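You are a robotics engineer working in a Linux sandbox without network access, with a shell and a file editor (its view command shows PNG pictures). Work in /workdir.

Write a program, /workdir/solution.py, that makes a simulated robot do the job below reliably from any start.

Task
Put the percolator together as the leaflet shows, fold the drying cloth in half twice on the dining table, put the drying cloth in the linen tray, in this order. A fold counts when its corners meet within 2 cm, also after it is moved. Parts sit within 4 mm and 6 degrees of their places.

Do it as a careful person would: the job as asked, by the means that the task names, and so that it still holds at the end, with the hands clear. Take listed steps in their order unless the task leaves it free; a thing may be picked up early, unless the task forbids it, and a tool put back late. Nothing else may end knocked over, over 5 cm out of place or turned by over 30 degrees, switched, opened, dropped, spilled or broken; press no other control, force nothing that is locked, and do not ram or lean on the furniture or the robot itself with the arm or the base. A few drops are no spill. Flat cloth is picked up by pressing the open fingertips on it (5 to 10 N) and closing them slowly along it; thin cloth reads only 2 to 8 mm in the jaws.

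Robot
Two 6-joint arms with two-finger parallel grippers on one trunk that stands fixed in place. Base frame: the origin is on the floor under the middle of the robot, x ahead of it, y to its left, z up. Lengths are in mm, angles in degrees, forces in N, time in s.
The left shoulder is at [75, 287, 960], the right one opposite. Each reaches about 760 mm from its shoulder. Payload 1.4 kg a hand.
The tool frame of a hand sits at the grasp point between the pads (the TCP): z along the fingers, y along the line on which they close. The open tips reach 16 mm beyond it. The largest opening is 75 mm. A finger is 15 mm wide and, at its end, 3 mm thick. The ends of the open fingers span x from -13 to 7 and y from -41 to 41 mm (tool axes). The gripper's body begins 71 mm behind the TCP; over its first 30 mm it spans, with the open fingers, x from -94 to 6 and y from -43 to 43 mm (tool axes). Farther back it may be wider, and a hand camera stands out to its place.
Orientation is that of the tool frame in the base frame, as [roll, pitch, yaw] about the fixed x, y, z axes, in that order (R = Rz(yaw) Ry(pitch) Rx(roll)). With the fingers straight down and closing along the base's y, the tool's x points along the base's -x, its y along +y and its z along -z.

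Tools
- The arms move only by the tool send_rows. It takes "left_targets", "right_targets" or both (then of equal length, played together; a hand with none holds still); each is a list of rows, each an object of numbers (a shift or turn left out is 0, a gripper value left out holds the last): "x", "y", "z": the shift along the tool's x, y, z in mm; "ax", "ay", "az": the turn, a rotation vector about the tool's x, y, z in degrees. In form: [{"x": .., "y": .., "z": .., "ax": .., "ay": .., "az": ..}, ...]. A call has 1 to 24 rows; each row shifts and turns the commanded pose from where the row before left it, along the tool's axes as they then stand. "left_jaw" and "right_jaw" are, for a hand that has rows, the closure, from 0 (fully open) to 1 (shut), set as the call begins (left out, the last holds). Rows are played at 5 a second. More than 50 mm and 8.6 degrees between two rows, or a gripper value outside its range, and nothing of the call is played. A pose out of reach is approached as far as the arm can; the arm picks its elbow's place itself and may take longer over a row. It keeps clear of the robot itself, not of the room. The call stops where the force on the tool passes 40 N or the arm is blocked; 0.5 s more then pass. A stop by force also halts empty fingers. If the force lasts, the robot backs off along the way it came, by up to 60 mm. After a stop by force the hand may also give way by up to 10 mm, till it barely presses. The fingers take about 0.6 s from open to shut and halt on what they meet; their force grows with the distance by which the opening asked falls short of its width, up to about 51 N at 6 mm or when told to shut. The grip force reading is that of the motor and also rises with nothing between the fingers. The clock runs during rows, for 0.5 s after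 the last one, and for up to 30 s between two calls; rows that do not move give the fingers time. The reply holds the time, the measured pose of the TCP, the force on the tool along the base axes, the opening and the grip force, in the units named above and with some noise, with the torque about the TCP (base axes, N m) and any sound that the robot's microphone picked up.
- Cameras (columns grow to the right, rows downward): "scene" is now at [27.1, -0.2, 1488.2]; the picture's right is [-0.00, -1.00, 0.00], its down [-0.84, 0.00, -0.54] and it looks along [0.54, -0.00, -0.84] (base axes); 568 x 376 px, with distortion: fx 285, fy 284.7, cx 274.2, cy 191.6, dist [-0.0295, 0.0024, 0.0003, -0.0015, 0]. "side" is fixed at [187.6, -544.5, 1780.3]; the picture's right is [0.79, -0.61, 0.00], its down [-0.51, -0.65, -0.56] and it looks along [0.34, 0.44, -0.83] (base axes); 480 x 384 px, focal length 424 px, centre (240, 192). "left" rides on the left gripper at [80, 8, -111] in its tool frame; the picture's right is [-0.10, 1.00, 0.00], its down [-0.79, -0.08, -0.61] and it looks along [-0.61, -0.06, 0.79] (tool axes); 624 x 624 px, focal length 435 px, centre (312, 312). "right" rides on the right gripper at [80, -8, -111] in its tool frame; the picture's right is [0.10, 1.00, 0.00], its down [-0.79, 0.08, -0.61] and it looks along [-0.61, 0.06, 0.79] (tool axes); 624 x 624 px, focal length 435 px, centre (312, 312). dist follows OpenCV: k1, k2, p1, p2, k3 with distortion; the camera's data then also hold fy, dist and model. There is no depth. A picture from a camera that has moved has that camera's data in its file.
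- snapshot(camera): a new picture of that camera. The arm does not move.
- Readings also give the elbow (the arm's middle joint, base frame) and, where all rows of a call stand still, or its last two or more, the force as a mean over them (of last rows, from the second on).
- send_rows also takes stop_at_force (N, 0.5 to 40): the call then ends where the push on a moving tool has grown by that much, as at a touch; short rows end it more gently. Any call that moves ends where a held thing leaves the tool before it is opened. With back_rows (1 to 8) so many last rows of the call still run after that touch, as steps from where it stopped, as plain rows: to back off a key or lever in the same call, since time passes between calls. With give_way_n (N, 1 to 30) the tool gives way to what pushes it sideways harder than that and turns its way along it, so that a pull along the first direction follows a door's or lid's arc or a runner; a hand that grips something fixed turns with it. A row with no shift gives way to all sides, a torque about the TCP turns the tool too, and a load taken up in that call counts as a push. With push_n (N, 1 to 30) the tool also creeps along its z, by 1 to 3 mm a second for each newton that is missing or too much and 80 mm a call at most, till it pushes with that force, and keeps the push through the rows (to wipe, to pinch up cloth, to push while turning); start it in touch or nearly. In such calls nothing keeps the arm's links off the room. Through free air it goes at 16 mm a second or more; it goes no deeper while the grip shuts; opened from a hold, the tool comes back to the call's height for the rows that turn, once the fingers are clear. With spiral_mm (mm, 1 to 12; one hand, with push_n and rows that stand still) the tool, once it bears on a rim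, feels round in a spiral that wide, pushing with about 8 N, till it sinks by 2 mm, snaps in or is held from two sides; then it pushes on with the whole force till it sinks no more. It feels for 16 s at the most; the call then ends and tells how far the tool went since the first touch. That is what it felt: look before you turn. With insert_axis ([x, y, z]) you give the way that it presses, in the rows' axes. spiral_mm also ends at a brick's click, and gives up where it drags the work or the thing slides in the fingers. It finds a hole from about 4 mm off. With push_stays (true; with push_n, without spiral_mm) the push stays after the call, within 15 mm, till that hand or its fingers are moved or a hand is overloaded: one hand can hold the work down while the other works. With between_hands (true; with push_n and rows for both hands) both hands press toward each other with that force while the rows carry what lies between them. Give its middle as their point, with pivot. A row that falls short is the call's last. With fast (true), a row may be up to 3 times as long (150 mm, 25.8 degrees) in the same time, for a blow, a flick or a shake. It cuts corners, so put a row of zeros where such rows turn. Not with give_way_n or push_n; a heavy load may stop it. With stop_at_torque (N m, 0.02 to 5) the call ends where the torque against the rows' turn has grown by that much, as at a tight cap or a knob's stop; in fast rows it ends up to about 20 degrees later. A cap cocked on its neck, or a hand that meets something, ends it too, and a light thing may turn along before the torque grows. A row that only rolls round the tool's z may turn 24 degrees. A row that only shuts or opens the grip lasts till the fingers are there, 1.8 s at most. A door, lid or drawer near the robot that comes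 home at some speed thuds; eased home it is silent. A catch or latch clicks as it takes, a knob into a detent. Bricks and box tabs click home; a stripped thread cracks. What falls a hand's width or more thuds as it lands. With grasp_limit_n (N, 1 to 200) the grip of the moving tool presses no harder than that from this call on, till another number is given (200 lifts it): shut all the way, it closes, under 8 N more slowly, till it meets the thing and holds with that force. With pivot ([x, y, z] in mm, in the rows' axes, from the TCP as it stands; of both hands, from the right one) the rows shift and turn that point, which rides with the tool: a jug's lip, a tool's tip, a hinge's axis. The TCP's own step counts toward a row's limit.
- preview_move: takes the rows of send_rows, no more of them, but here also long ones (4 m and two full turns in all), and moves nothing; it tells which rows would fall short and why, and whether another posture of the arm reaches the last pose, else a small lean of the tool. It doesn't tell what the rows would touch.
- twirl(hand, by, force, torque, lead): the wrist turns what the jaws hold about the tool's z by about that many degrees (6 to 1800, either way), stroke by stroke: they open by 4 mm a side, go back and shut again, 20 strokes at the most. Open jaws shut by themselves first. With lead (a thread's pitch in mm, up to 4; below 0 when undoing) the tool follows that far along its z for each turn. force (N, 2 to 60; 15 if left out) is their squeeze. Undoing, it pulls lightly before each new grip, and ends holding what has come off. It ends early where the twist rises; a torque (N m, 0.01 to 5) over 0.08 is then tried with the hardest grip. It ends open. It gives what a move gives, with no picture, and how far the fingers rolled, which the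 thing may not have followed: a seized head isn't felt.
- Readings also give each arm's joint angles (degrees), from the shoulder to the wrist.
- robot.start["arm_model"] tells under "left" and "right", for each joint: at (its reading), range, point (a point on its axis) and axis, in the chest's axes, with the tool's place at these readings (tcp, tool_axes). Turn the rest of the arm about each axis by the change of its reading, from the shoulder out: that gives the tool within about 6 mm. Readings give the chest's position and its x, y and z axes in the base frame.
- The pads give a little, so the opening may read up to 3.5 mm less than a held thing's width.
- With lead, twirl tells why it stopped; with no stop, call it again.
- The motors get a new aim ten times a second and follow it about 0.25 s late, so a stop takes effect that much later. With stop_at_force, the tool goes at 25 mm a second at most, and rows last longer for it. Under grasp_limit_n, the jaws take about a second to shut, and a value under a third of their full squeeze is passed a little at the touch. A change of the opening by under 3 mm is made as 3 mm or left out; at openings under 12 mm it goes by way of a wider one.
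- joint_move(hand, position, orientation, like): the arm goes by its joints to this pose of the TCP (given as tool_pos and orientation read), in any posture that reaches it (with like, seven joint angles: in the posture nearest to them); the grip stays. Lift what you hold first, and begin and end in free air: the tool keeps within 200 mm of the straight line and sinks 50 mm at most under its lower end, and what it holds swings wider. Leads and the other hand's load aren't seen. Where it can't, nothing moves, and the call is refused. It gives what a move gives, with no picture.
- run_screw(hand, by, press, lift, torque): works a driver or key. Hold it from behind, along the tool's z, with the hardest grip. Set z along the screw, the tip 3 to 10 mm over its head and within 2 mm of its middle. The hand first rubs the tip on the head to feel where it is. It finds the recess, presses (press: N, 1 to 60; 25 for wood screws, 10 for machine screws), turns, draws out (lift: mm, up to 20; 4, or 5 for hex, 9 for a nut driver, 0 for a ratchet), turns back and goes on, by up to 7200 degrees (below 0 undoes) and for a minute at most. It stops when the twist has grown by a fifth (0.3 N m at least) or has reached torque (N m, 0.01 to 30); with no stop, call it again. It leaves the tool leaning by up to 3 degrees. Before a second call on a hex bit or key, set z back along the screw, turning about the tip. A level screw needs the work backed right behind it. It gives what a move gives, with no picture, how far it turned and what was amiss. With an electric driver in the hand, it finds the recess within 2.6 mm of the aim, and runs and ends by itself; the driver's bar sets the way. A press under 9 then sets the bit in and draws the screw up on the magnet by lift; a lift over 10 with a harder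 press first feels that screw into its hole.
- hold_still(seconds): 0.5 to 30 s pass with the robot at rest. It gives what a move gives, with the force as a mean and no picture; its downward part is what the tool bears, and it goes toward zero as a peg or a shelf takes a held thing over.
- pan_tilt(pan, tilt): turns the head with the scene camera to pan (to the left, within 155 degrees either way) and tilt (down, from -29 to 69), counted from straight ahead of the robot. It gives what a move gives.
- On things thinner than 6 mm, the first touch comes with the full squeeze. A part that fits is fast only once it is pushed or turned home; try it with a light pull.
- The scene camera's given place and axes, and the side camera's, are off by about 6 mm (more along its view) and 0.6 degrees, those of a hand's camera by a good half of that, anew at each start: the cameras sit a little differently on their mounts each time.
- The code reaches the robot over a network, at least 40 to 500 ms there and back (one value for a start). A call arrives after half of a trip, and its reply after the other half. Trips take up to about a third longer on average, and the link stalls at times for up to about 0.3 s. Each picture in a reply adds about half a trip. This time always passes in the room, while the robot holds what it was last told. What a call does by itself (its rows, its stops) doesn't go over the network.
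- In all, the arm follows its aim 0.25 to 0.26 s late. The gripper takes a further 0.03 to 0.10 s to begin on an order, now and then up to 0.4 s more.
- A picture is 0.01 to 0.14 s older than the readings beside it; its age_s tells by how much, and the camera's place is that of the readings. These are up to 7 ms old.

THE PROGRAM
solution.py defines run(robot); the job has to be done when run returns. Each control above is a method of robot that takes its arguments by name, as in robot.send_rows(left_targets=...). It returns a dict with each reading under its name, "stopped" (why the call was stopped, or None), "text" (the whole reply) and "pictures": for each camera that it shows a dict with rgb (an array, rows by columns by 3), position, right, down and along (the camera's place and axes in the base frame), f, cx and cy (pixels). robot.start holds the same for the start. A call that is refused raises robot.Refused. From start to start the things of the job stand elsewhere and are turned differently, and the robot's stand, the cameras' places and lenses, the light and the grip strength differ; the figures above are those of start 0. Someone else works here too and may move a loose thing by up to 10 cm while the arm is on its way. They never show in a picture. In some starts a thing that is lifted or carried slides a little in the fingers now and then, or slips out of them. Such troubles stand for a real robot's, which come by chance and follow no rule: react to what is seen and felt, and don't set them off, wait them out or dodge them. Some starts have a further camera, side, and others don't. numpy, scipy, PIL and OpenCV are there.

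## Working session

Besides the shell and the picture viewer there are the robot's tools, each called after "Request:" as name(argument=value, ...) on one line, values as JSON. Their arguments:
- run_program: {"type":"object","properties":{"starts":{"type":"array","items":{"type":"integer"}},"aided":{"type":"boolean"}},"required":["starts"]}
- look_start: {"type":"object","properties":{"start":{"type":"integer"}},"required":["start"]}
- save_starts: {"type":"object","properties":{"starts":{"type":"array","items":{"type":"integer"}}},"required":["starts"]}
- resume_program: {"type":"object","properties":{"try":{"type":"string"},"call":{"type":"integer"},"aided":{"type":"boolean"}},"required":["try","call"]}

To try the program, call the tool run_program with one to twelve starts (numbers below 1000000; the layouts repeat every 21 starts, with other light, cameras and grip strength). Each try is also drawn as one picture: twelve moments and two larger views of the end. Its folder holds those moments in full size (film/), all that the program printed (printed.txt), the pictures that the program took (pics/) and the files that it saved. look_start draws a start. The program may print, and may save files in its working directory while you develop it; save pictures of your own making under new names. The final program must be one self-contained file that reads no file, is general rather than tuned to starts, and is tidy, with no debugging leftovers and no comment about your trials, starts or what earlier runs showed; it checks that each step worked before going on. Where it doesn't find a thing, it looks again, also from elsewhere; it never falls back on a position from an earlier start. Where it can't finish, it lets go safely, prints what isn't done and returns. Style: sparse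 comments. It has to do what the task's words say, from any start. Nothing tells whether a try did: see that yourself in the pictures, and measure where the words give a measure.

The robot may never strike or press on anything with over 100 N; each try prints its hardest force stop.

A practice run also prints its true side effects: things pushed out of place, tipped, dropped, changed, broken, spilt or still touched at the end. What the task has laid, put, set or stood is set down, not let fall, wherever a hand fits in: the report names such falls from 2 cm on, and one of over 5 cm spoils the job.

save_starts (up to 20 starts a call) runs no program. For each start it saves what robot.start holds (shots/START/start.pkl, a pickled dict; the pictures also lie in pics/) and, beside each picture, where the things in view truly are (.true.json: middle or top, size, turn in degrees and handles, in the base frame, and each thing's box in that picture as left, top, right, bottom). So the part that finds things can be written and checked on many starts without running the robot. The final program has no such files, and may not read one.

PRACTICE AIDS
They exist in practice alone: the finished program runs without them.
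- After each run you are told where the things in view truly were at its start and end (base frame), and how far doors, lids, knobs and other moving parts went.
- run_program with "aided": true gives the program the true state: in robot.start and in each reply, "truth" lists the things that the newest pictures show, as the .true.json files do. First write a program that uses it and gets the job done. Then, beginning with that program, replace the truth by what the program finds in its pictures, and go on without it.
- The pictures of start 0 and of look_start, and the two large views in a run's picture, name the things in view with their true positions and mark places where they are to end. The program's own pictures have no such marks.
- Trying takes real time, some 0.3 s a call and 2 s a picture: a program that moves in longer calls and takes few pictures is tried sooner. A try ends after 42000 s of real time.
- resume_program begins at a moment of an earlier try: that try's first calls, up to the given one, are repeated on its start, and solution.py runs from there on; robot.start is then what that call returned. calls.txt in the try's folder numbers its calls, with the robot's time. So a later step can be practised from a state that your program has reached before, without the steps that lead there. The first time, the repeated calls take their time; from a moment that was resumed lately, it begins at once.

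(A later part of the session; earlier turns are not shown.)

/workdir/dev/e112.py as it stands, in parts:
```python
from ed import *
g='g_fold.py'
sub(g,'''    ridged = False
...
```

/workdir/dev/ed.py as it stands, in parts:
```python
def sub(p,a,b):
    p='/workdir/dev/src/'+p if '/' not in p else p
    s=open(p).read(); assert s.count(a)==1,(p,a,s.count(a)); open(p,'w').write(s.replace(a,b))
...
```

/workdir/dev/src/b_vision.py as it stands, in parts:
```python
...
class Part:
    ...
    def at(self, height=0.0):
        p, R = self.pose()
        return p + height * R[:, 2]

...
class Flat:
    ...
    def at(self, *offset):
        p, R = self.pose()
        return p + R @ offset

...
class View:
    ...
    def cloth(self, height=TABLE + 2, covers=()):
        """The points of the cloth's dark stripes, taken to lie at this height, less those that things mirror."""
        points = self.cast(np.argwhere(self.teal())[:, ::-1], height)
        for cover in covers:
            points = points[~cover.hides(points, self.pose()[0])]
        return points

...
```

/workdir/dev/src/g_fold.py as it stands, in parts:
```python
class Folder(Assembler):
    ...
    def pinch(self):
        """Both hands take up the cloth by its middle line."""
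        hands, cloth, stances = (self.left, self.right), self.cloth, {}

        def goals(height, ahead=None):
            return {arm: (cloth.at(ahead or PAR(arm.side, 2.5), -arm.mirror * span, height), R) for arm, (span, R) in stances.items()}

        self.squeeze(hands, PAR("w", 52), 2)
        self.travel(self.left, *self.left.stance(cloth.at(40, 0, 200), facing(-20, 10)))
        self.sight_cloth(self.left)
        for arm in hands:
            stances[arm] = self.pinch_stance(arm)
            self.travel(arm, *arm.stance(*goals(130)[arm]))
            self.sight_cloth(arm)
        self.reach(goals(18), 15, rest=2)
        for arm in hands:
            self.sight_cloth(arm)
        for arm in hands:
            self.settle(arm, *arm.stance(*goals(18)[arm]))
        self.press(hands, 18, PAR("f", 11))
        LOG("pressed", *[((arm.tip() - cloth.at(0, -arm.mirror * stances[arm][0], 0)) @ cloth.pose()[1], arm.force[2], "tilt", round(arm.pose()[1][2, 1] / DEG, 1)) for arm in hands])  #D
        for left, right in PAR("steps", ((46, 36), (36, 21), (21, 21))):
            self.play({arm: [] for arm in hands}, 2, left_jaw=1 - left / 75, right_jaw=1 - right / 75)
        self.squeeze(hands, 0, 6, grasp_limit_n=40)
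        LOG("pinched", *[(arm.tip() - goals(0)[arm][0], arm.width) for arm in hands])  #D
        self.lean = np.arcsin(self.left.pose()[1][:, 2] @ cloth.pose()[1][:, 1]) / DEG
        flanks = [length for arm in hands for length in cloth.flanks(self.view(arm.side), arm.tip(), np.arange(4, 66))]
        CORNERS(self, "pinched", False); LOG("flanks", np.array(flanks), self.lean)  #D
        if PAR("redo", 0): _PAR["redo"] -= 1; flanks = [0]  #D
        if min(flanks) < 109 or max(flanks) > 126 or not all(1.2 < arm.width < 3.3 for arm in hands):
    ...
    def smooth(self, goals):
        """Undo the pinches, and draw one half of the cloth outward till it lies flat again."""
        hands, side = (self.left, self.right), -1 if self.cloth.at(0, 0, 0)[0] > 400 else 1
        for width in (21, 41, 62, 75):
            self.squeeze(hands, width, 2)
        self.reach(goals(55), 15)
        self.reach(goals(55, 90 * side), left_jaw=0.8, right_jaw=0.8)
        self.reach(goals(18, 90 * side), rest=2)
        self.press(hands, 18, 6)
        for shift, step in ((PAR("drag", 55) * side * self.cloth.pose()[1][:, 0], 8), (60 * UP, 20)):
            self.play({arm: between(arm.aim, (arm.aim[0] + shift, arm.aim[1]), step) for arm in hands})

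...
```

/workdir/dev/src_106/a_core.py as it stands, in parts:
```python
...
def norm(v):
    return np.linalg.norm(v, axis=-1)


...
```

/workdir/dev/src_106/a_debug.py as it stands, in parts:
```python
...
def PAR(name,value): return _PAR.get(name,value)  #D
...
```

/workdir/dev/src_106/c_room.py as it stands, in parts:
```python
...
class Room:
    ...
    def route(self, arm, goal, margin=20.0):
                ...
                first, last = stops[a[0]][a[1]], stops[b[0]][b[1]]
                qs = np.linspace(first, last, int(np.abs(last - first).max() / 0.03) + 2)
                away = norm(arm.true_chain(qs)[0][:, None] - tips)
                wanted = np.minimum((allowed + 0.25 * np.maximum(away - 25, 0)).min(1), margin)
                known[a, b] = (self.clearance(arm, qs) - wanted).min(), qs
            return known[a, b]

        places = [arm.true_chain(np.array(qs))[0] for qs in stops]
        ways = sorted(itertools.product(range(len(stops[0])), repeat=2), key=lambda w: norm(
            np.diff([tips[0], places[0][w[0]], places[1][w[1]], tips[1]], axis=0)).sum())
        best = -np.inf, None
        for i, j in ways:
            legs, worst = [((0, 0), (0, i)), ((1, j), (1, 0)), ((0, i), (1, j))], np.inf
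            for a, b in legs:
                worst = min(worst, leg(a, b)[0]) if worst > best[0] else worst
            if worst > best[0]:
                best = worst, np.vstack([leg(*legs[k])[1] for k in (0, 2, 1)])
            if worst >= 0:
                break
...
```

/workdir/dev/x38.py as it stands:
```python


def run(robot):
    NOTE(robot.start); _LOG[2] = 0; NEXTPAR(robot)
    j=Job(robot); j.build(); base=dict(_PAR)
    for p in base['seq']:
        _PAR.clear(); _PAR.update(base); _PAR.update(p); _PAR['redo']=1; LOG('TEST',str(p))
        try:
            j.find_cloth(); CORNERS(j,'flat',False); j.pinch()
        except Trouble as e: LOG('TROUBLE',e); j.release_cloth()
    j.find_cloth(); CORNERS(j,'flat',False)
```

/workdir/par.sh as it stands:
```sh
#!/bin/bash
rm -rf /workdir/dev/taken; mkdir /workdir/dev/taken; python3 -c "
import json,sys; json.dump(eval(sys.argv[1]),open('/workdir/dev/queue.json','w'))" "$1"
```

Request:
run_program(starts=[130,131,133,118,114,128], aided=true)

```text
start 130: the program ran to its end; ended at 358 s after 187 calls; force stops 0; side effects: none; picture: runs/112_start130/film.png
truly, at the start (base frame, mm): coffee pot middle [443.0, -278.0, 807.0], turned 8.0 degrees; pump stem middle [507.0, -398.0, 815.0], turned -179.0 degrees; copper spring middle [290.0, -318.0, 760.0], turned 38.0 degrees; coffee filter cup middle [314.0, -401.0, 770.0], turned -95.0 degrees; spreader plate middle [288.0, -234.0, 757.0], turned 104.0 degrees; coffee pot lid middle [664.0, -326.0, 773.0], turned -96.0 degrees; amber knob middle [641.0, -231.0, 765.0], turned 152.0 degrees; drying cloth middle [458.0, 44.0, 751.0], its own corners [[315.0, -164.0, 751.0], [595.0, -158.0, 751.0], [595.0, 243.0, 751.0], [314.0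, 239.0, 751.0]], 100% lying open; dining table top [521.0, 30.0, 750.0], turned -90.0 degrees; linen tray top [436.0, 393.0, 757.0], turned -105.0 degrees; linen tray middle [436.0, 393.0, 765.0], turned -105.0 degrees
truly, at the end (base frame, mm): coffee pot middle [443.0, -278.0, 807.0], turned 8.0 degrees; pump stem middle [507.0, -398.0, 815.0], turned -179.0 degrees; copper spring middle [290.0, -318.0, 760.0], turned 38.0 degrees; coffee filter cup middle [314.0, -401.0, 770.0], turned -95.0 degrees; spreader plate middle [288.0, -234.0, 757.0], turned 104.0 degrees; coffee pot lid middle [664.0, -326.0, 773.0], turned -96.0 degrees; amber knob middle [641.0, -231.0, 765.0], turned 152.0 degrees; drying cloth middle [394.0, 42.0, 751.0], its own corners [[268.0, -173.0, 751.0], [545.0, -146.0, 751.0], [512.0, 253.0, 751.0], [233.0, 219.0, 751.0]], 100% lying open; dining table top [521.0, 30.0, 750.0], turned -90.0 degrees; linen tray top [436.0, 393.0, 757.0], turned -105.0 degrees; linen tray middle [436.0, 393.0, 765.0], turned -105.0 degrees

start 131: the program ran to its end; ended at 342 s after 184 calls; force stops 0; side effects: none; picture: runs/112_start131/film.png
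truly, at the start (base frame, mm): coffee pot middle [438.0, -215.0, 807.0], turned -6.0 degrees; pump stem middle [495.0, -369.0, 815.0], turned -104.0 degrees; copper spring middle [374.0, -349.0, 760.0], turned -15.0 degrees; coffee filter cup middle [296.0, -333.0, 770.0], turned -115.0 degrees; spreader plate middle [278.0, -228.0, 757.0], turned -151.0 degrees; coffee pot lid middle [723.0, -226.0, 773.0], turned -28.0 degrees; amber knob middle [619.0, -134.0, 765.0], turned -70.0 degrees; drying cloth middle [411.0, 92.0, 751.0], its own corners [[243.0, -97.0, 751.0], [523.0, -127.0, 751.0], [571.0, 273.0, 751.0], [291.0, 303.0, 751.0]], 100% lying open; dining table top [521.0, 80.0, 750.0], turned -90.0 degrees; linen tray top [425.0, 466.0, 757.0], turned -83.0 degrees
truly, at the end (base frame, mm): coffee pot middle [438.0, -215.0, 807.0], turned -6.0 degrees; pump stem middle [495.0, -369.0, 815.0], turned -104.0 degrees; copper spring middle [374.0, -349.0, 760.0], turned -15.0 degrees; coffee filter cup middle [296.0, -333.0, 770.0], turned -115.0 degrees; spreader plate middle [278.0, -228.0, 757.0], turned -151.0 degrees; coffee pot lid middle [723.0, -226.0, 773.0], turned -28.0 degrees; amber knob middle [619.0, -134.0, 765.0], turned -70.0 degrees; drying cloth middle [371.0, 89.0, 751.0], its own corners [[213.0, -104.0, 745.0], [492.0, -123.0, 751.0], [519.0, 279.0, 751.0], [238.0, 286.0, 751.0]], 100% lying open; dining table top [521.0, 80.0, 750.0], turned -90.0 degrees; linen tray top [425.0, 466.0, 757.0], turned -83.0 degrees; linen tray middle [425.0, 466.0, 765.0], turned -83.0 degrees

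start 133: the program ran to its end; ended at 361 s after 180 calls; force stops 0; side effects: none; picture: runs/112_start133/film.png
truly, at the start (base frame, mm): coffee pot middle [507.0, -241.0, 807.0], turned 8.0 degrees; pump stem middle [419.0, -374.0, 815.0], turned -141.0 degrees; copper spring middle [511.0, -331.0, 760.0], turned -95.0 degrees; coffee filter cup middle [290.0, -418.0, 770.0], turned 31.0 degrees; spreader plate middle [337.0, -225.0, 757.0], turned -59.0 degrees; coffee pot lid middle [678.0, -346.0, 773.0], turned -96.0 degrees; amber knob middle [310.0, -342.0, 765.0], turned -154.0 degrees; drying cloth middle [425.0, 41.0, 751.0], its own corners [[276.0, -164.0, 751.0], [558.0, -166.0, 751.0], [567.0, 237.0, 751.0], [285.0, 239.0, 751.0]], 100% lying open; dining table top [521.0, 30.0, 750.0], turned -90.0 degrees; linen tray top [513.0, 429.0, 757.0], turned -82.0 degrees
truly, at the end (base frame, mm): coffee pot middle [507.0, -241.0, 807.0], turned 8.0 degrees; pump stem middle [419.0, -374.0, 815.0], turned -141.0 degrees; copper spring middle [511.0, -331.0, 760.0], turned -95.0 degrees; coffee filter cup middle [290.0, -418.0, 770.0], turned 31.0 degrees; spreader plate middle [337.0, -225.0, 757.0], turned -59.0 degrees; coffee pot lid middle [678.0, -346.0, 773.0], turned -96.0 degrees; amber knob middle [310.0, -342.0, 765.0], turned -154.0 degrees; drying cloth middle [400.0, 32.0, 751.0], its own corners [[241.0, -164.0, 751.0], [521.0, -178.0, 751.0], [555.0, 214.0, 751.0], [275.0, 237.0, 751.0]], 100% lying open; dining table top [521.0, 30.0, 750.0], turned -90.0 degrees; linen tray top [513.0, 429.0, 757.0], turned -82.0 degrees; linen tray middle [513.0, 429.0, 765.0], turned -82.0 degrees

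start 118: the program ran to its end; ended at 319 s after 186 calls; force stops 0; side effects: none; picture: runs/112_start118/film.png
truly, at the start (base frame, mm): coffee pot middle [439.0, -365.0, 807.0], turned 0.0 degrees; pump stem middle [422.0, -497.0, 815.0], turned -149.0 degrees; copper spring middle [591.0, -331.0, 760.0], turned -139.0 degrees; coffee filter cup middle [297.0, -524.0, 770.0], turned -81.0 degrees; spreader plate middle [298.0, -348.0, 757.0], turned -81.0 degrees; coffee pot lid middle [688.0, -450.0, 773.0], turned 131.0 degrees; amber knob middle [305.0, -447.0, 765.0], turned 81.0 degrees; drying cloth middle [438.0, -80.0, 751.0], its own corners [[284.0, -280.0, 751.0], [564.0, -290.0, 751.0], [586.0, 112.0, 751.0], [304.0, 122.0, 751.0]], 100% lying open; dining table top [521.0, -70.0, 750.0], turned -90.0 degrees; linen tray top [467.0, 276.0, 757.0], turned -96.0 degrees; linen tray middle [467.0, 276.0, 765.0], turned -96.0 degrees
truly, at the end (base frame, mm): coffee pot middle [439.0, -365.0, 807.0], turned 0.0 degrees; pump stem middle [422.0, -497.0, 815.0], turned -149.0 degrees; copper spring middle [591.0, -331.0, 760.0], turned -139.0 degrees; coffee filter cup middle [297.0, -524.0, 770.0], turned -81.0 degrees; spreader plate middle [298.0, -348.0, 757.0], turned -81.0 degrees; coffee pot lid middle [688.0, -450.0, 773.0], turned 131.0 degrees; amber knob middle [305.0, -447.0, 765.0], turned 81.0 degrees; drying cloth middle [417.0, -68.0, 751.0], its own corners [[276.0, -276.0, 751.0], [556.0, -270.0, 751.0], [550.0, 133.0, 751.0], [272.0, 124.0, 751.0]], 100% lying open; dining table top [521.0, -70.0, 750.0], turned -90.0 degrees; linen tray top [467.0, 276.0, 757.0], turned -96.0 degrees

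start 114: the program ran to its end; ended at 354 s after 188 calls; force stops 0; side effects: none; picture: runs/112_start114/film.png
truly, at the start (base frame, mm): coffee pot middle [454.0, -232.0, 807.0], turned 1.0 degrees; pump stem middle [410.0, -376.0, 815.0], turned -79.0 degrees; copper spring middle [705.0, -376.0, 760.0], turned 97.0 degrees; coffee filter cup middle [659.0, -264.0, 770.0], turned -146.0 degrees; spreader plate middle [306.0, -292.0, 757.0], turned -115.0 degrees; coffee pot lid middle [537.0, -380.0, 773.0], turned -87.0 degrees; amber knob middle [322.0, -377.0, 765.0], turned -147.0 degrees; drying cloth middle [451.0, 44.0, 751.0], its own corners [[290.0, -150.0, 751.0], [570.0, -171.0, 751.0], [605.0, 230.0, 751.0], [325.0, 251.0, 751.0]], 100% lying open; dining table top [521.0, 30.0, 750.0], turned -90.0 degrees; linen tray top [528.0, 390.0, 757.0], turned -79.0 degrees
truly, at the end (base frame, mm): coffee pot middle [454.0, -232.0, 807.0], turned 1.0 degrees; pump stem middle [410.0, -376.0, 815.0], turned -79.0 degrees; copper spring middle [705.0, -376.0, 760.0], turned 97.0 degrees; coffee filter cup middle [659.0, -264.0, 770.0], turned -146.0 degrees; spreader plate middle [306.0, -292.0, 757.0], turned -115.0 degrees; coffee pot lid middle [537.0, -380.0, 773.0], turned -87.0 degrees; amber knob middle [322.0, -377.0, 765.0], turned -147.0 degrees; drying cloth middle [418.0, 29.0, 751.0], its own corners [[253.0, -159.0, 751.0], [532.0, -187.0, 751.0], [578.0, 209.0, 751.0], [299.0, 238.0, 751.0]], 100% lying open; dining table top [521.0, 30.0, 750.0], turned -90.0 degrees; linen tray top [528.0, 390.0, 757.0], turned -79.0 degrees; linen tray middle [528.0, 390.0, 765.0], turned -79.0 degrees

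start 128: the program ran to its end; ended at 355 s after 187 calls; force stops 0; side effects: none; picture: runs/112_start128/film.png
truly, at the start (base frame, mm): coffee pot middle [456.0, -267.0, 807.0], turned -1.0 degrees; pump stem middle [338.0, -400.0, 815.0], turned 165.0 degrees; copper spring middle [645.0, -360.0, 760.0], turned 36.0 degrees; coffee filter cup middle [234.0, -426.0, 770.0], turned -76.0 degrees; spreader plate middle [266.0, -219.0, 757.0], turned 1.0 degrees; coffee pot lid middle [470.0, -401.0, 773.0], turned -155.0 degrees; amber knob middle [236.0, -337.0, 765.0], turned 2.0 degrees; drying cloth middle [375.0, 41.0, 751.0], its own corners [[226.0, -164.0, 751.0], [508.0, -166.0, 751.0], [517.0, 237.0, 751.0], [235.0, 239.0, 751.0]], 100% lying open; dining table top [471.0, 30.0, 750.0], turned -90.0 degrees; linen tray top [417.0, 411.0, 757.0], turned -99.0 degrees; leaflet middle [666.0, 38.0, 883.0], turned -87.0 degrees
truly, at the end (base frame, mm): coffee pot middle [456.0, -267.0, 807.0], turned -1.0 degrees; pump stem middle [338.0, -400.0, 815.0], turned 165.0 degrees; copper spring middle [645.0, -360.0, 760.0], turned 36.0 degrees; coffee filter cup middle [234.0, -426.0, 770.0], turned -76.0 degrees; spreader plate middle [266.0, -219.0, 757.0], turned 1.0 degrees; coffee pot lid middle [470.0, -401.0, 773.0], turned -155.0 degrees; amber knob middle [236.0, -337.0, 765.0], turned 2.0 degrees; drying cloth middle [429.0, 31.0, 751.0], its own corners [[270.0, -164.0, 751.0], [550.0, -181.0, 751.0], [561.0, 218.0, 751.0], [304.0, 234.0, 751.0]], 100% lying open; dining table top [471.0, 30.0, 750.0], turned -90.0 degrees; linen tray top [417.0, 411.0, 757.0], turned -99.0 degrees; linen tray middle [417.0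, 411.0, 765.0], turned -99.0 degrees
```

```bash
cd /workdir && cat > pn.sh <<'EOF'
#!/bin/bash
# pinch tests: one line per pinch
python3 - "$@" <<'PY'
import sys,re
for d in sys.argv[1:]:
    print('==',d); L=''
    for l in open(d+'/log.txt'):
        n=[float(x) for x in re.findall(r'-?\d+\.?\d*',l)]
        if l.startswith('TEST'): print(L) if L else 0; L=re.sub(r"['{}:,]",'',l[5:].strip())+' |'
        elif l.startswith('pinch '): L+=' %d/%d/%d'%tuple(n[:3])
        elif l.startswith('pressed'): L+=' | L %.1f %.1f f%.0f R %.1f %.1f f%.0f'%(n[0],n[1],n[3],n[5],n[6],n[8])
        elif l.startswith('pinched'): L+=' | dy %.1f %.1f w %.1f %.1f'%(n[1],n[5],n[3],n[7])
        elif l.startswith('flanks'): L+=' | %d %d %d %d'%tuple(n[:4])+(' BAD' if min(n[:4])<109 or max(n[:4])>126 else '')
        elif l.startswith('TROUBLE') and 'ridge' not in l or l.startswith(('STOP','SHORT')): L+=' '+l.strip()[:60]
    print(L)
PY
EOF
chmod +x pn.sh; ./pn.sh runs/112_*
```

```text
== runs/112_start114
left 2.5 right 2.5 | 156/0/0 148/0/-10 | L -0.3 2.6 f10 R 3.3 3.1 f12 | dy 1.5 2.2 w 2.1 2.1 | 121 115 120 114
left 6 right 6 | 156/0/0 148/0/0 | L 5.0 2.7 f10 R 6.5 0.7 f12 | dy 1.9 -0.3 w 2.1 2.1 | 121 114 120 116 SHORT left hand out of reach, approached as far as the arm c SHORT right hand out of reach, approached as far as the arm 
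left -1 right -1 | 156/0/0 156/0/-5 | L -3.2 3.0 f9 R -1.6 2.0 f12 | dy 2.0 1.1 w 2.1 2.1 | 121 116 118 116
left 2.5 right 2.5 | 156/0/0 156/0/0 | L 1.7 0.9 f10 R 2.4 2.2 f11 | dy -0.8 0.7 w 2.1 2.1 | 121 115 119 116
== runs/112_start118
left 2.5 right 2.5 | 156/0/-10 156/0/-10 | L 1.6 2.4 f11 R 1.6 0.1 f12 | dy 1.3 -1.5 w 2.2 2.2 | 121 115 119 116
left -1 right 6 | 156/0/-15 156/0/0 | L -0.5 2.4 f11 R 5.2 0.5 f9 | dy -0.0 -0.8 w 2.2 2.2 | 120 116 121 116
left 6 right -1 | 156/-5/-10 156/0/-5 | L 5.4 1.4 f13 R -1.9 0.6 f14 | dy 0.0 -1.0 w 2.2 2.2 | 121 115 119 117 SHORT left hand out of reach, approached as far as the arm c
left 2.5 right 2.5 | 156/-5/-5 156/0/0 | L 3.7 0.7 f14 R 2.9 1.5 f11 | dy 0.4 0.2 w 2.2 2.2 | 121 115 120 116 SHORT left hand out of reach, approached as far as the arm c
== runs/112_start128
left 2.5 right 2.5 | 156/0/0 156/0/0 | L -0.4 2.2 f10 R 2.1 1.2 f11 | dy 1.3 0.0 w 2.0 2.0 | 120 116 118 117 SHORT right hand out of reach, approached as far as the arm 
left 6 right 6 | 156/0/0 156/0/0 | L 4.4 0.4 f13 R 4.6 0.3 f12 | dy -1.1 -1.6 w 2.0 2.0 | 121 115 119 117 SHORT right hand out of reach, approached as far as the arm  SHORT right hand out of reach, approached as far as the arm  SHORT right hand out of reach, approached as far as the arm 
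left -1 right -1 | 156/0/0 156/0/-5 | L 0.8 0.6 f10 R -0.4 0.9 f13 | dy -1.1 -0.5 w 2.0 2.0 | 121 116 118 116
left 2.5 right 2.5 | 156/0/0 156/0/0 | L 2.5 0.8 f13 R 2.2 0.5 f12 | dy -1.1 -0.7 w 2.0 2.0 | 121 116 120 116 SHORT right hand out of reach, approached as far as the arm 
== runs/112_start130
left 2.5 right 2.5 | 156/0/0 156/0/0 | L 0.3 1.1 f9 R 1.2 0.1 f9 | dy 0.1 -0.5 w 2.1 2.1 | 120 114 117 116
left -1 right 6 | 156/0/0 156/0/0 | L -1.6 1.4 f10 R 4.8 0.5 f11 | dy -0.1 -1.1 w 2.1 2.1 | 120 116 120 115
left 6 right -1 | 156/0/0 156/0/0 | L 5.5 -0.2 f14 R -1.4 0.8 f10 | dy -1.9 0.2 w 2.1 2.1 | 121 115 119 117 SHORT right hand out of reach, approached as far as the arm  SHORT right hand out of reach, approached as far as the arm  SHORT right hand out of reach, approached as far as the arm  SHORT right hand out of reach, approached as far as the arm 
left 2.5 right 2.5 | 156/0/0 156/0/0 | L 1.4 0.8 f12 R 0.9 0.9 f13 | dy -0.4 -0.2 w 2.1 2.1 | 120 116 118 116
== runs/112_start131
left 2.5 right 2.5 | 156/0/0 156/0/0 | L 1.2 -0.1 f10 R 3.5 1.2 f12 | dy -1.4 -0.3 w 2.0 2.0 | 121 115 119 116
left -1 right 6 | 156/0/0 156/0/0 | L -1.1 0.5 f12 R 5.5 -0.4 f14 | dy -0.5 -1.2 w 2.0 2.0 | 121 116 120 116 SHORT right hand out of reach, approached as far as the arm  SHORT right hand out of reach, approached as far as the arm 
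left 6 right -1 | 156/0/0 156/0/0 | L 4.5 0.9 f10 R -0.6 1.2 f12 | dy 0.2 0.1 w 2.0 2.0 | 121 116 119 116 SHORT right hand out of reach, approached as far as the arm  SHORT right hand out of reach, approached as far as the arm  SHORT right hand out of reach, approached as far as the arm  SHORT right hand out of reach, approached as far as the arm 
left 2.5 right 2.5 | 156/0/0 148/0/0 | L 0.6 1.3 f10 R 2.5 0.9 f11 | dy -0.5 -0.3 w 2.0 2.0 | 121 116 120 116
== runs/112_start133
left 2.5 right 2.5 | 156/0/0 156/0/0 | L 0.5 0.7 f12 R 2.3 0.8 f11 | dy -0.9 -0.8 w 2.2 2.2 | 121 115 119 116
left 6 right 6 | 156/0/0 156/0/0 | L 5.7 0.5 f13 R 6.1 1.3 f12 | dy -0.7 -1.1 w 2.2 2.2 | 122 115 120 116 SHORT right hand out of reach, approached as far as the arm 
left -1 right -1 | 156/0/0 156/0/0 | L 0.4 0.2 f12 R -2.5 0.6 f13 | dy -0.4 -1.2 w 2.2 2.2 | 121 116 119 116
left 2.5 right 2.5 | 156/0/0 156/0/0 | L 2.2 0.9 f12 R 2.5 0.7 f11 | dy -0.2 -0.8 w 2.2 2.2 | 121 116 120 116
```

```bash
cd /workdir; for r in 091_start7 091_start8 092_start31; do echo == $r; grep -E -B7 -A9 "^STOP.*held thing" runs/$r/log.txt | grep -vE "^route|^  v[0-9]" | cut -c1-150 | head -36; done; grep -c SLID runs/*/log.txt | grep -v ":0"
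```

```text
== 091_start7
miss [ 0.12 -0.09  0.  ]
   t 251.2 r [ 673.  -342.7  799.4] [0.7 1.5 4.2] [-0.8  0.6  0.4] 28.3
width 28.3 26.0
   t 252.9 r [ 666.9 -341.8  813.4] [ -5.6   2.5 -11.7] [ 0.5 -0.6 -1.2] 28.3
   off [ 165.51 -103.98] 13.79 tilt [2.   0.04] F -1.2 hand [ 7.65 -0.1   0.32] [-0.28  0.37]
STOP stopped in row 4 (right hand): the held thing left the tool; the commanded pose is now the measured one
   t 256.5 r [ 636.4 -302.4  918.2] [0. 0. 0.] [0.8 0.  0.4] 0.0
TROUBLE the right arm was stopped on its way: stopped in row 4 (right hand): the held thing left the tool; the commanded pose is now the measured one
   t 257.9 r [ 636.5 -301.4  930.1] [0.  1.  0.1] [-3.4 -0.6 -0.8] 0.0
KEEP lid call 159
   t 259.7 r [ 556.5 -302.6  934.6] [ 3.6 -0.4 -0.5] [0.9 1.1 0.1] 0.0
DOUBT lid 0.31
    candidate lid [ 662. -356.] 0.8 0.89
== 091_start8
   t 290.3 r [ 735.2 -411.9  790.8] [ 1.7  1.5 -0.9] [ 1.4  0.  -0.3] 49.0
   t 291.3 r [ 734.1 -411.7  793.4] [ 0.7  1.9 -2.2] [ 0.4 -0.2  0. ] 49.0
   t 292.3 r [ 734.1 -412.4  794.9] [-0.2  1.6 -2. ] [-3.6  0.5  0.2] 49.0
   t 293.3 r [ 735.2 -412.2  794.2] [-0.1  1.5 -2.5] [ 0.7 -0.7  0. ] 49.0
miss [ 0.15 -0.12 -0.46]
   t 296.7 r [ 737.7 -412.1  797.8] [2.4 1.6 1.1] [1.2 0.3 0. ] 27.6
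width 27.6 22.0
STOP stopped in row 4 (right hand): the held thing left the tool; the commanded pose is now the measured one
   t 299.6 r [ 734.3 -412.7  819.8] [0. 0. 0.] [-2.1  0.4 -0.9] 0.0
TROUBLE the lid slipped out
SHORT right hand out of reach, approached as far as the arm can: row 6 (row 6: the arm is stretched; short by 8.0 mm and 0.0 degrees)
   t 301.4 r [ 732.2 -411.1  897.1] [0. 0. 0.] [ 0.4 -0.4  0.9] 0.0
KEEP lid call 237
   t 303.2 r [ 620.4 -393.2  932.9] [ 1.1  0.3 -2.1] [1.  0.3 0.1] 0.0
plan 50.0 0.0 10.0
--
   t 348.2 r [ 343.4 -353.3  779.1] [1.3 0.3 3.8] [-0.3 -0.7  0.6] 49.6
   t 349.5 r [ 341.8 -353.6  775.3] [ 1.4 -0.   3.4] [ 0.5  0.5 -0.9] 49.6
miss [ 0.05 -0.21 -0.05]
   t 352.9 r [ 340.6 -353.9  774. ] [ 0.1 -0.3  2.2] [ 0.2 -0.6 -0.4] 28.4
width 28.4 23.1
STOP stopped in row 4 (right hand): the held thing left the tool; the commanded pose is now the measured one
   t 355.4 r [ 340.6 -353.5  803.3] [0. 0. 0.] [ 2.3 -0.5 -0.1] 0.0
TROUBLE the knob slipped out
   t 357.8 r [ 340.9 -354.2  911.5] [ 0.4 -0.5 -1.9] [-0.7 -1.   0.8] 0.0
KEEP knob call 279
   t 359.4 r [ 313.6 -350.   934.4] [ 1.6 -1.4 -0.6] [-0.1 -0.6  0.5] 0.0
plan 10.0 0.5 0.0
   t 361.7 r [ 313.1 -349.8  935.2] [ 1.1 -1.1  0.2] [ 1.   0.6 -0.3] 49.6
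== 092_start31
miss [ 0.23 -0.19  0.65]
   t 167.0 r [ 294.6 -129.1  770.6] [1.6 0.6 0.8] [0.3 0.1 2.5] 20.3
width 20.3 21.4
   t 168.4 r [ 291.8 -130.9  796.8] [-1.1 -1.4 -3.3] [-0.1  0.4 -1.5] 20.3
   off [-141.3    42.26] 25.82 tilt [0.6  0.43] F -1.5 hand [ 2.42 -0.21  0.15] [-0.17 -0.09]
STOP stopped in row 4 (right hand): the held thing left the tool; the commanded pose is now the measured one
   t 170.5 r [ 294.9 -128.2  896.6] [0. 0. 0.] [-1.3 -1.  -0.5] 0.0
TROUBLE the right arm was stopped on its way: stopped in row 4 (right hand): the held thing left the tool; the commanded pose is now the measured one
   t 171.9 r [ 294.6 -128.6  927.9] [-0.2 -0.6 -2.2] [ 0.1  0.3 -1.1] 0.0
KEEP plate call 139
   t 173.4 r [ 270.1 -145.4  934.1] [-0.   0.7 -0.9] [0.7 0.6 0.5] 0.0
plan 10.0 0.5 0.0
   t 175.8 r [ 270.  -145.9  934.7] [-0.   0.1 -0.2] [-0.1  0.3 -0.7] 42.1
runs/089_start3/log.txt:2
runs/091_start11/log.txt:6
runs/091_start12/log.txt:5
runs/091_start14/log.txt:13
runs/091_start5/log.txt:19
runs/091_start7/log.txt:12
runs/091_start8/log.txt:4
runs/092_start22/log.txt:1
runs/092_start29/log.txt:1
runs/092_start30/log.txt:1
runs/092_start31/log.txt:2
runs/103_start100/log.txt:2
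runs/103_start101/log.txt:1
runs/103_start103/log.txt:14
runs/103_start114/log.txt:1
runs/106_start114/log.txt:1
runs/106_start121/log.txt:1
runs/106_start90/log.txt:1
runs/111_start128/log.txt:4
runs/111_start129/log.txt:1
```

```bash
cd /workdir/dev && cat > e113.py <<'EOF'
from ed import *
g='g_fold.py'
sub(g,'''        def goals(height, ahead=None):
            return {arm: (cloth.at(ahead or PAR(arm.side, 2.5), -arm.mirror * span, height), R)''','''        def goals(height, ahead=2.5):
            return {arm: (cloth.at(ahead, -arm.mirror * span, height), R)''')
sub(g,'PAR("w", 52)','52'); sub(g,'PAR("f", 11)','11'); sub(g,'PAR("steps", ((46, 36), (36, 21), (21, 21)))','((46, 36), (36, 21), (21, 21))'); sub(g,'PAR("drag", 55)','55')
sub('c_room.py','''        ways = sorted(itertools.product(range(len(stops[0])), repeat=2), key=lambda w: norm(
            np.diff([tips[0], places[0][w[0]], places[1][w[1]], tips[1]], axis=0)).sum())
''','''        # A load goes straight up to its height before it goes sideways.
        slant = bool(arm.load) * 3 * (norm((places[0] - tips[0])[:, :2]) + np.maximum(tips[1, 2] - places[0][:, 2], 0))
        ways = sorted(itertools.product(range(len(stops[0])), repeat=2), key=lambda w: slant[w[0]] + norm(
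            np.diff([tips[0], places[0][w[0]], places[1][w[1]], tips[1]], axis=0)).sum())
''')
EOF
python3 e113.py && python3 build.py && cd .. && ./par.sh "{'*':[{}]}"; grep -h -E "^stowed" runs/111_*/log.txt | cut -c1-250; grep -E "^tray " runs/111_start127/log.txt runs/111_start134/log.txt | cut -c1-150
```

```text
2035 lines
stowed 575 0 [-30.92 -25.65] {'lid': 0.8758745, 'pot': 0.8758745, 'cup': None, 'plate': None, 'stem': None, 'knob': 0.8888889, 'spring': None}
stowed 582 0 [-26.54 -23.68] {'lid': 0.86885244, 'pot': 0.88235295, 'cup': None, 'plate': None, 'stem': None, 'knob': 0.8373774, 'spring': None}
stowed 720 0 [-17.25 -13.41] {'lid': 0.90717703, 'pot': 0.9354839, 'cup': None, 'plate': None, 'stem': None, 'knob': 1.0, 'spring': None}
stowed 1185 0 [-33.04 -24.73] {'lid': 0.8196721, 'pot': 0.8196721, 'cup': None, 'plate': None, 'stem': None, 'knob': 1.0, 'spring': None}
runs/111_start127/log.txt:tray [463. 388. 750.] 16 0.85 [463. 388.   0.]
runs/111_start127/log.txt:tray fit {'tray': 0.7072373} [462.45 391.42   0.28] [465.0, 404.0, 0.0] tilt 0
runs/111_start127/log.txt:tray [463. 400. 750.] 16 0.85 [ 3.06 -0.18  0.  ]
runs/111_start127/log.txt:tray fit {'tray': 0.733087} [460.64 400.17   0.28] [465.0, 404.0, 0.0] tilt 0
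runs/111_start127/log.txt:tray [463. 400. 750.] 16 0.85 [ 2.63 -1.13  0.  ]
runs/111_start127/log.txt:tray fit {'tray': 0.52687055} [461.13 399.89   0.29] [465.0, 404.0, 0.0] tilt 0
runs/111_start127/log.txt:tray [466. 400. 750.] 16 0.85 [ 1.91 -0.23  0.  ]
runs/111_start127/log.txt:tray fit {'tray': 0.697599} [463.85 400.96   0.28] [465.0, 404.0, 0.0] tilt 0
runs/111_start127/log.txt:tray [466. 400. 750.] 16 0.67 [ 2.45 -0.96  0.  ]
runs/111_start127/log.txt:tray [466. 400. 750.] 16 0.84 [ 2.45 -0.96  0.  ]
runs/111_start127/log.txt:tray fit {'tray': 0.7684106} [463.69 401.29   0.28] [465.0, 404.0, 0.0] tilt 0
runs/111_start134/log.txt:tray [469. 355. 750.] 6 0.84 [469. 355.   0.]
runs/111_start134/log.txt:tray fit {'tray': 0.5496478} [466.79 350.84   0.13] [471.0, 368.0, 0.0] tilt 0
runs/111_start134/log.txt:tray [469. 364. 750.] 6 0.84 [1.29 4.32 0.  ]
runs/111_start134/log.txt:tray fit {'tray': 0.46899587} [469.  364.    0.1] [471.0, 368.0, 0.0] tilt 0
runs/111_start134/log.txt:tray [472. 367. 750.] 6 0.84 [3. 3. 0.]
runs/111_start134/log.txt:tray fit {'tray': 0.56005126} [469.89 365.15   0.08] [471.0, 368.0, 0.0] tilt 0
runs/111_start134/log.txt:tray [472. 367. 750.] 6 0.83 [3.21 0.85 0.  ]
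runs/111_start134/log.txt:tray fit {'tray': 0.75650966} [469.45 367.89   0.11] [471.0, 368.0, 0.0] tilt 0
runs/111_start134/log.txt:tray [472. 367. 750.] 6 0.83 [ 0.31 -0.62  0.  ]
runs/111_start134/log.txt:tray fit {'tray': 0.50631344} [471.14 363.12   0.14] [471.0, 368.0, 0.0] tilt 0
runs/111_start134/log.txt:tray [475. 370. 750.] 6 0.7 [3.47 7.03 0.  ]
runs/111_start134/log.txt:tray [475. 367. 750.] 6 0.83 [3.47 4.03 0.  ]
runs/111_start134/log.txt:tray fit {'tray': 0.57047164} [473.   360.07   0.1 ] [471.0, 368.0, 0.0] tilt 0
```

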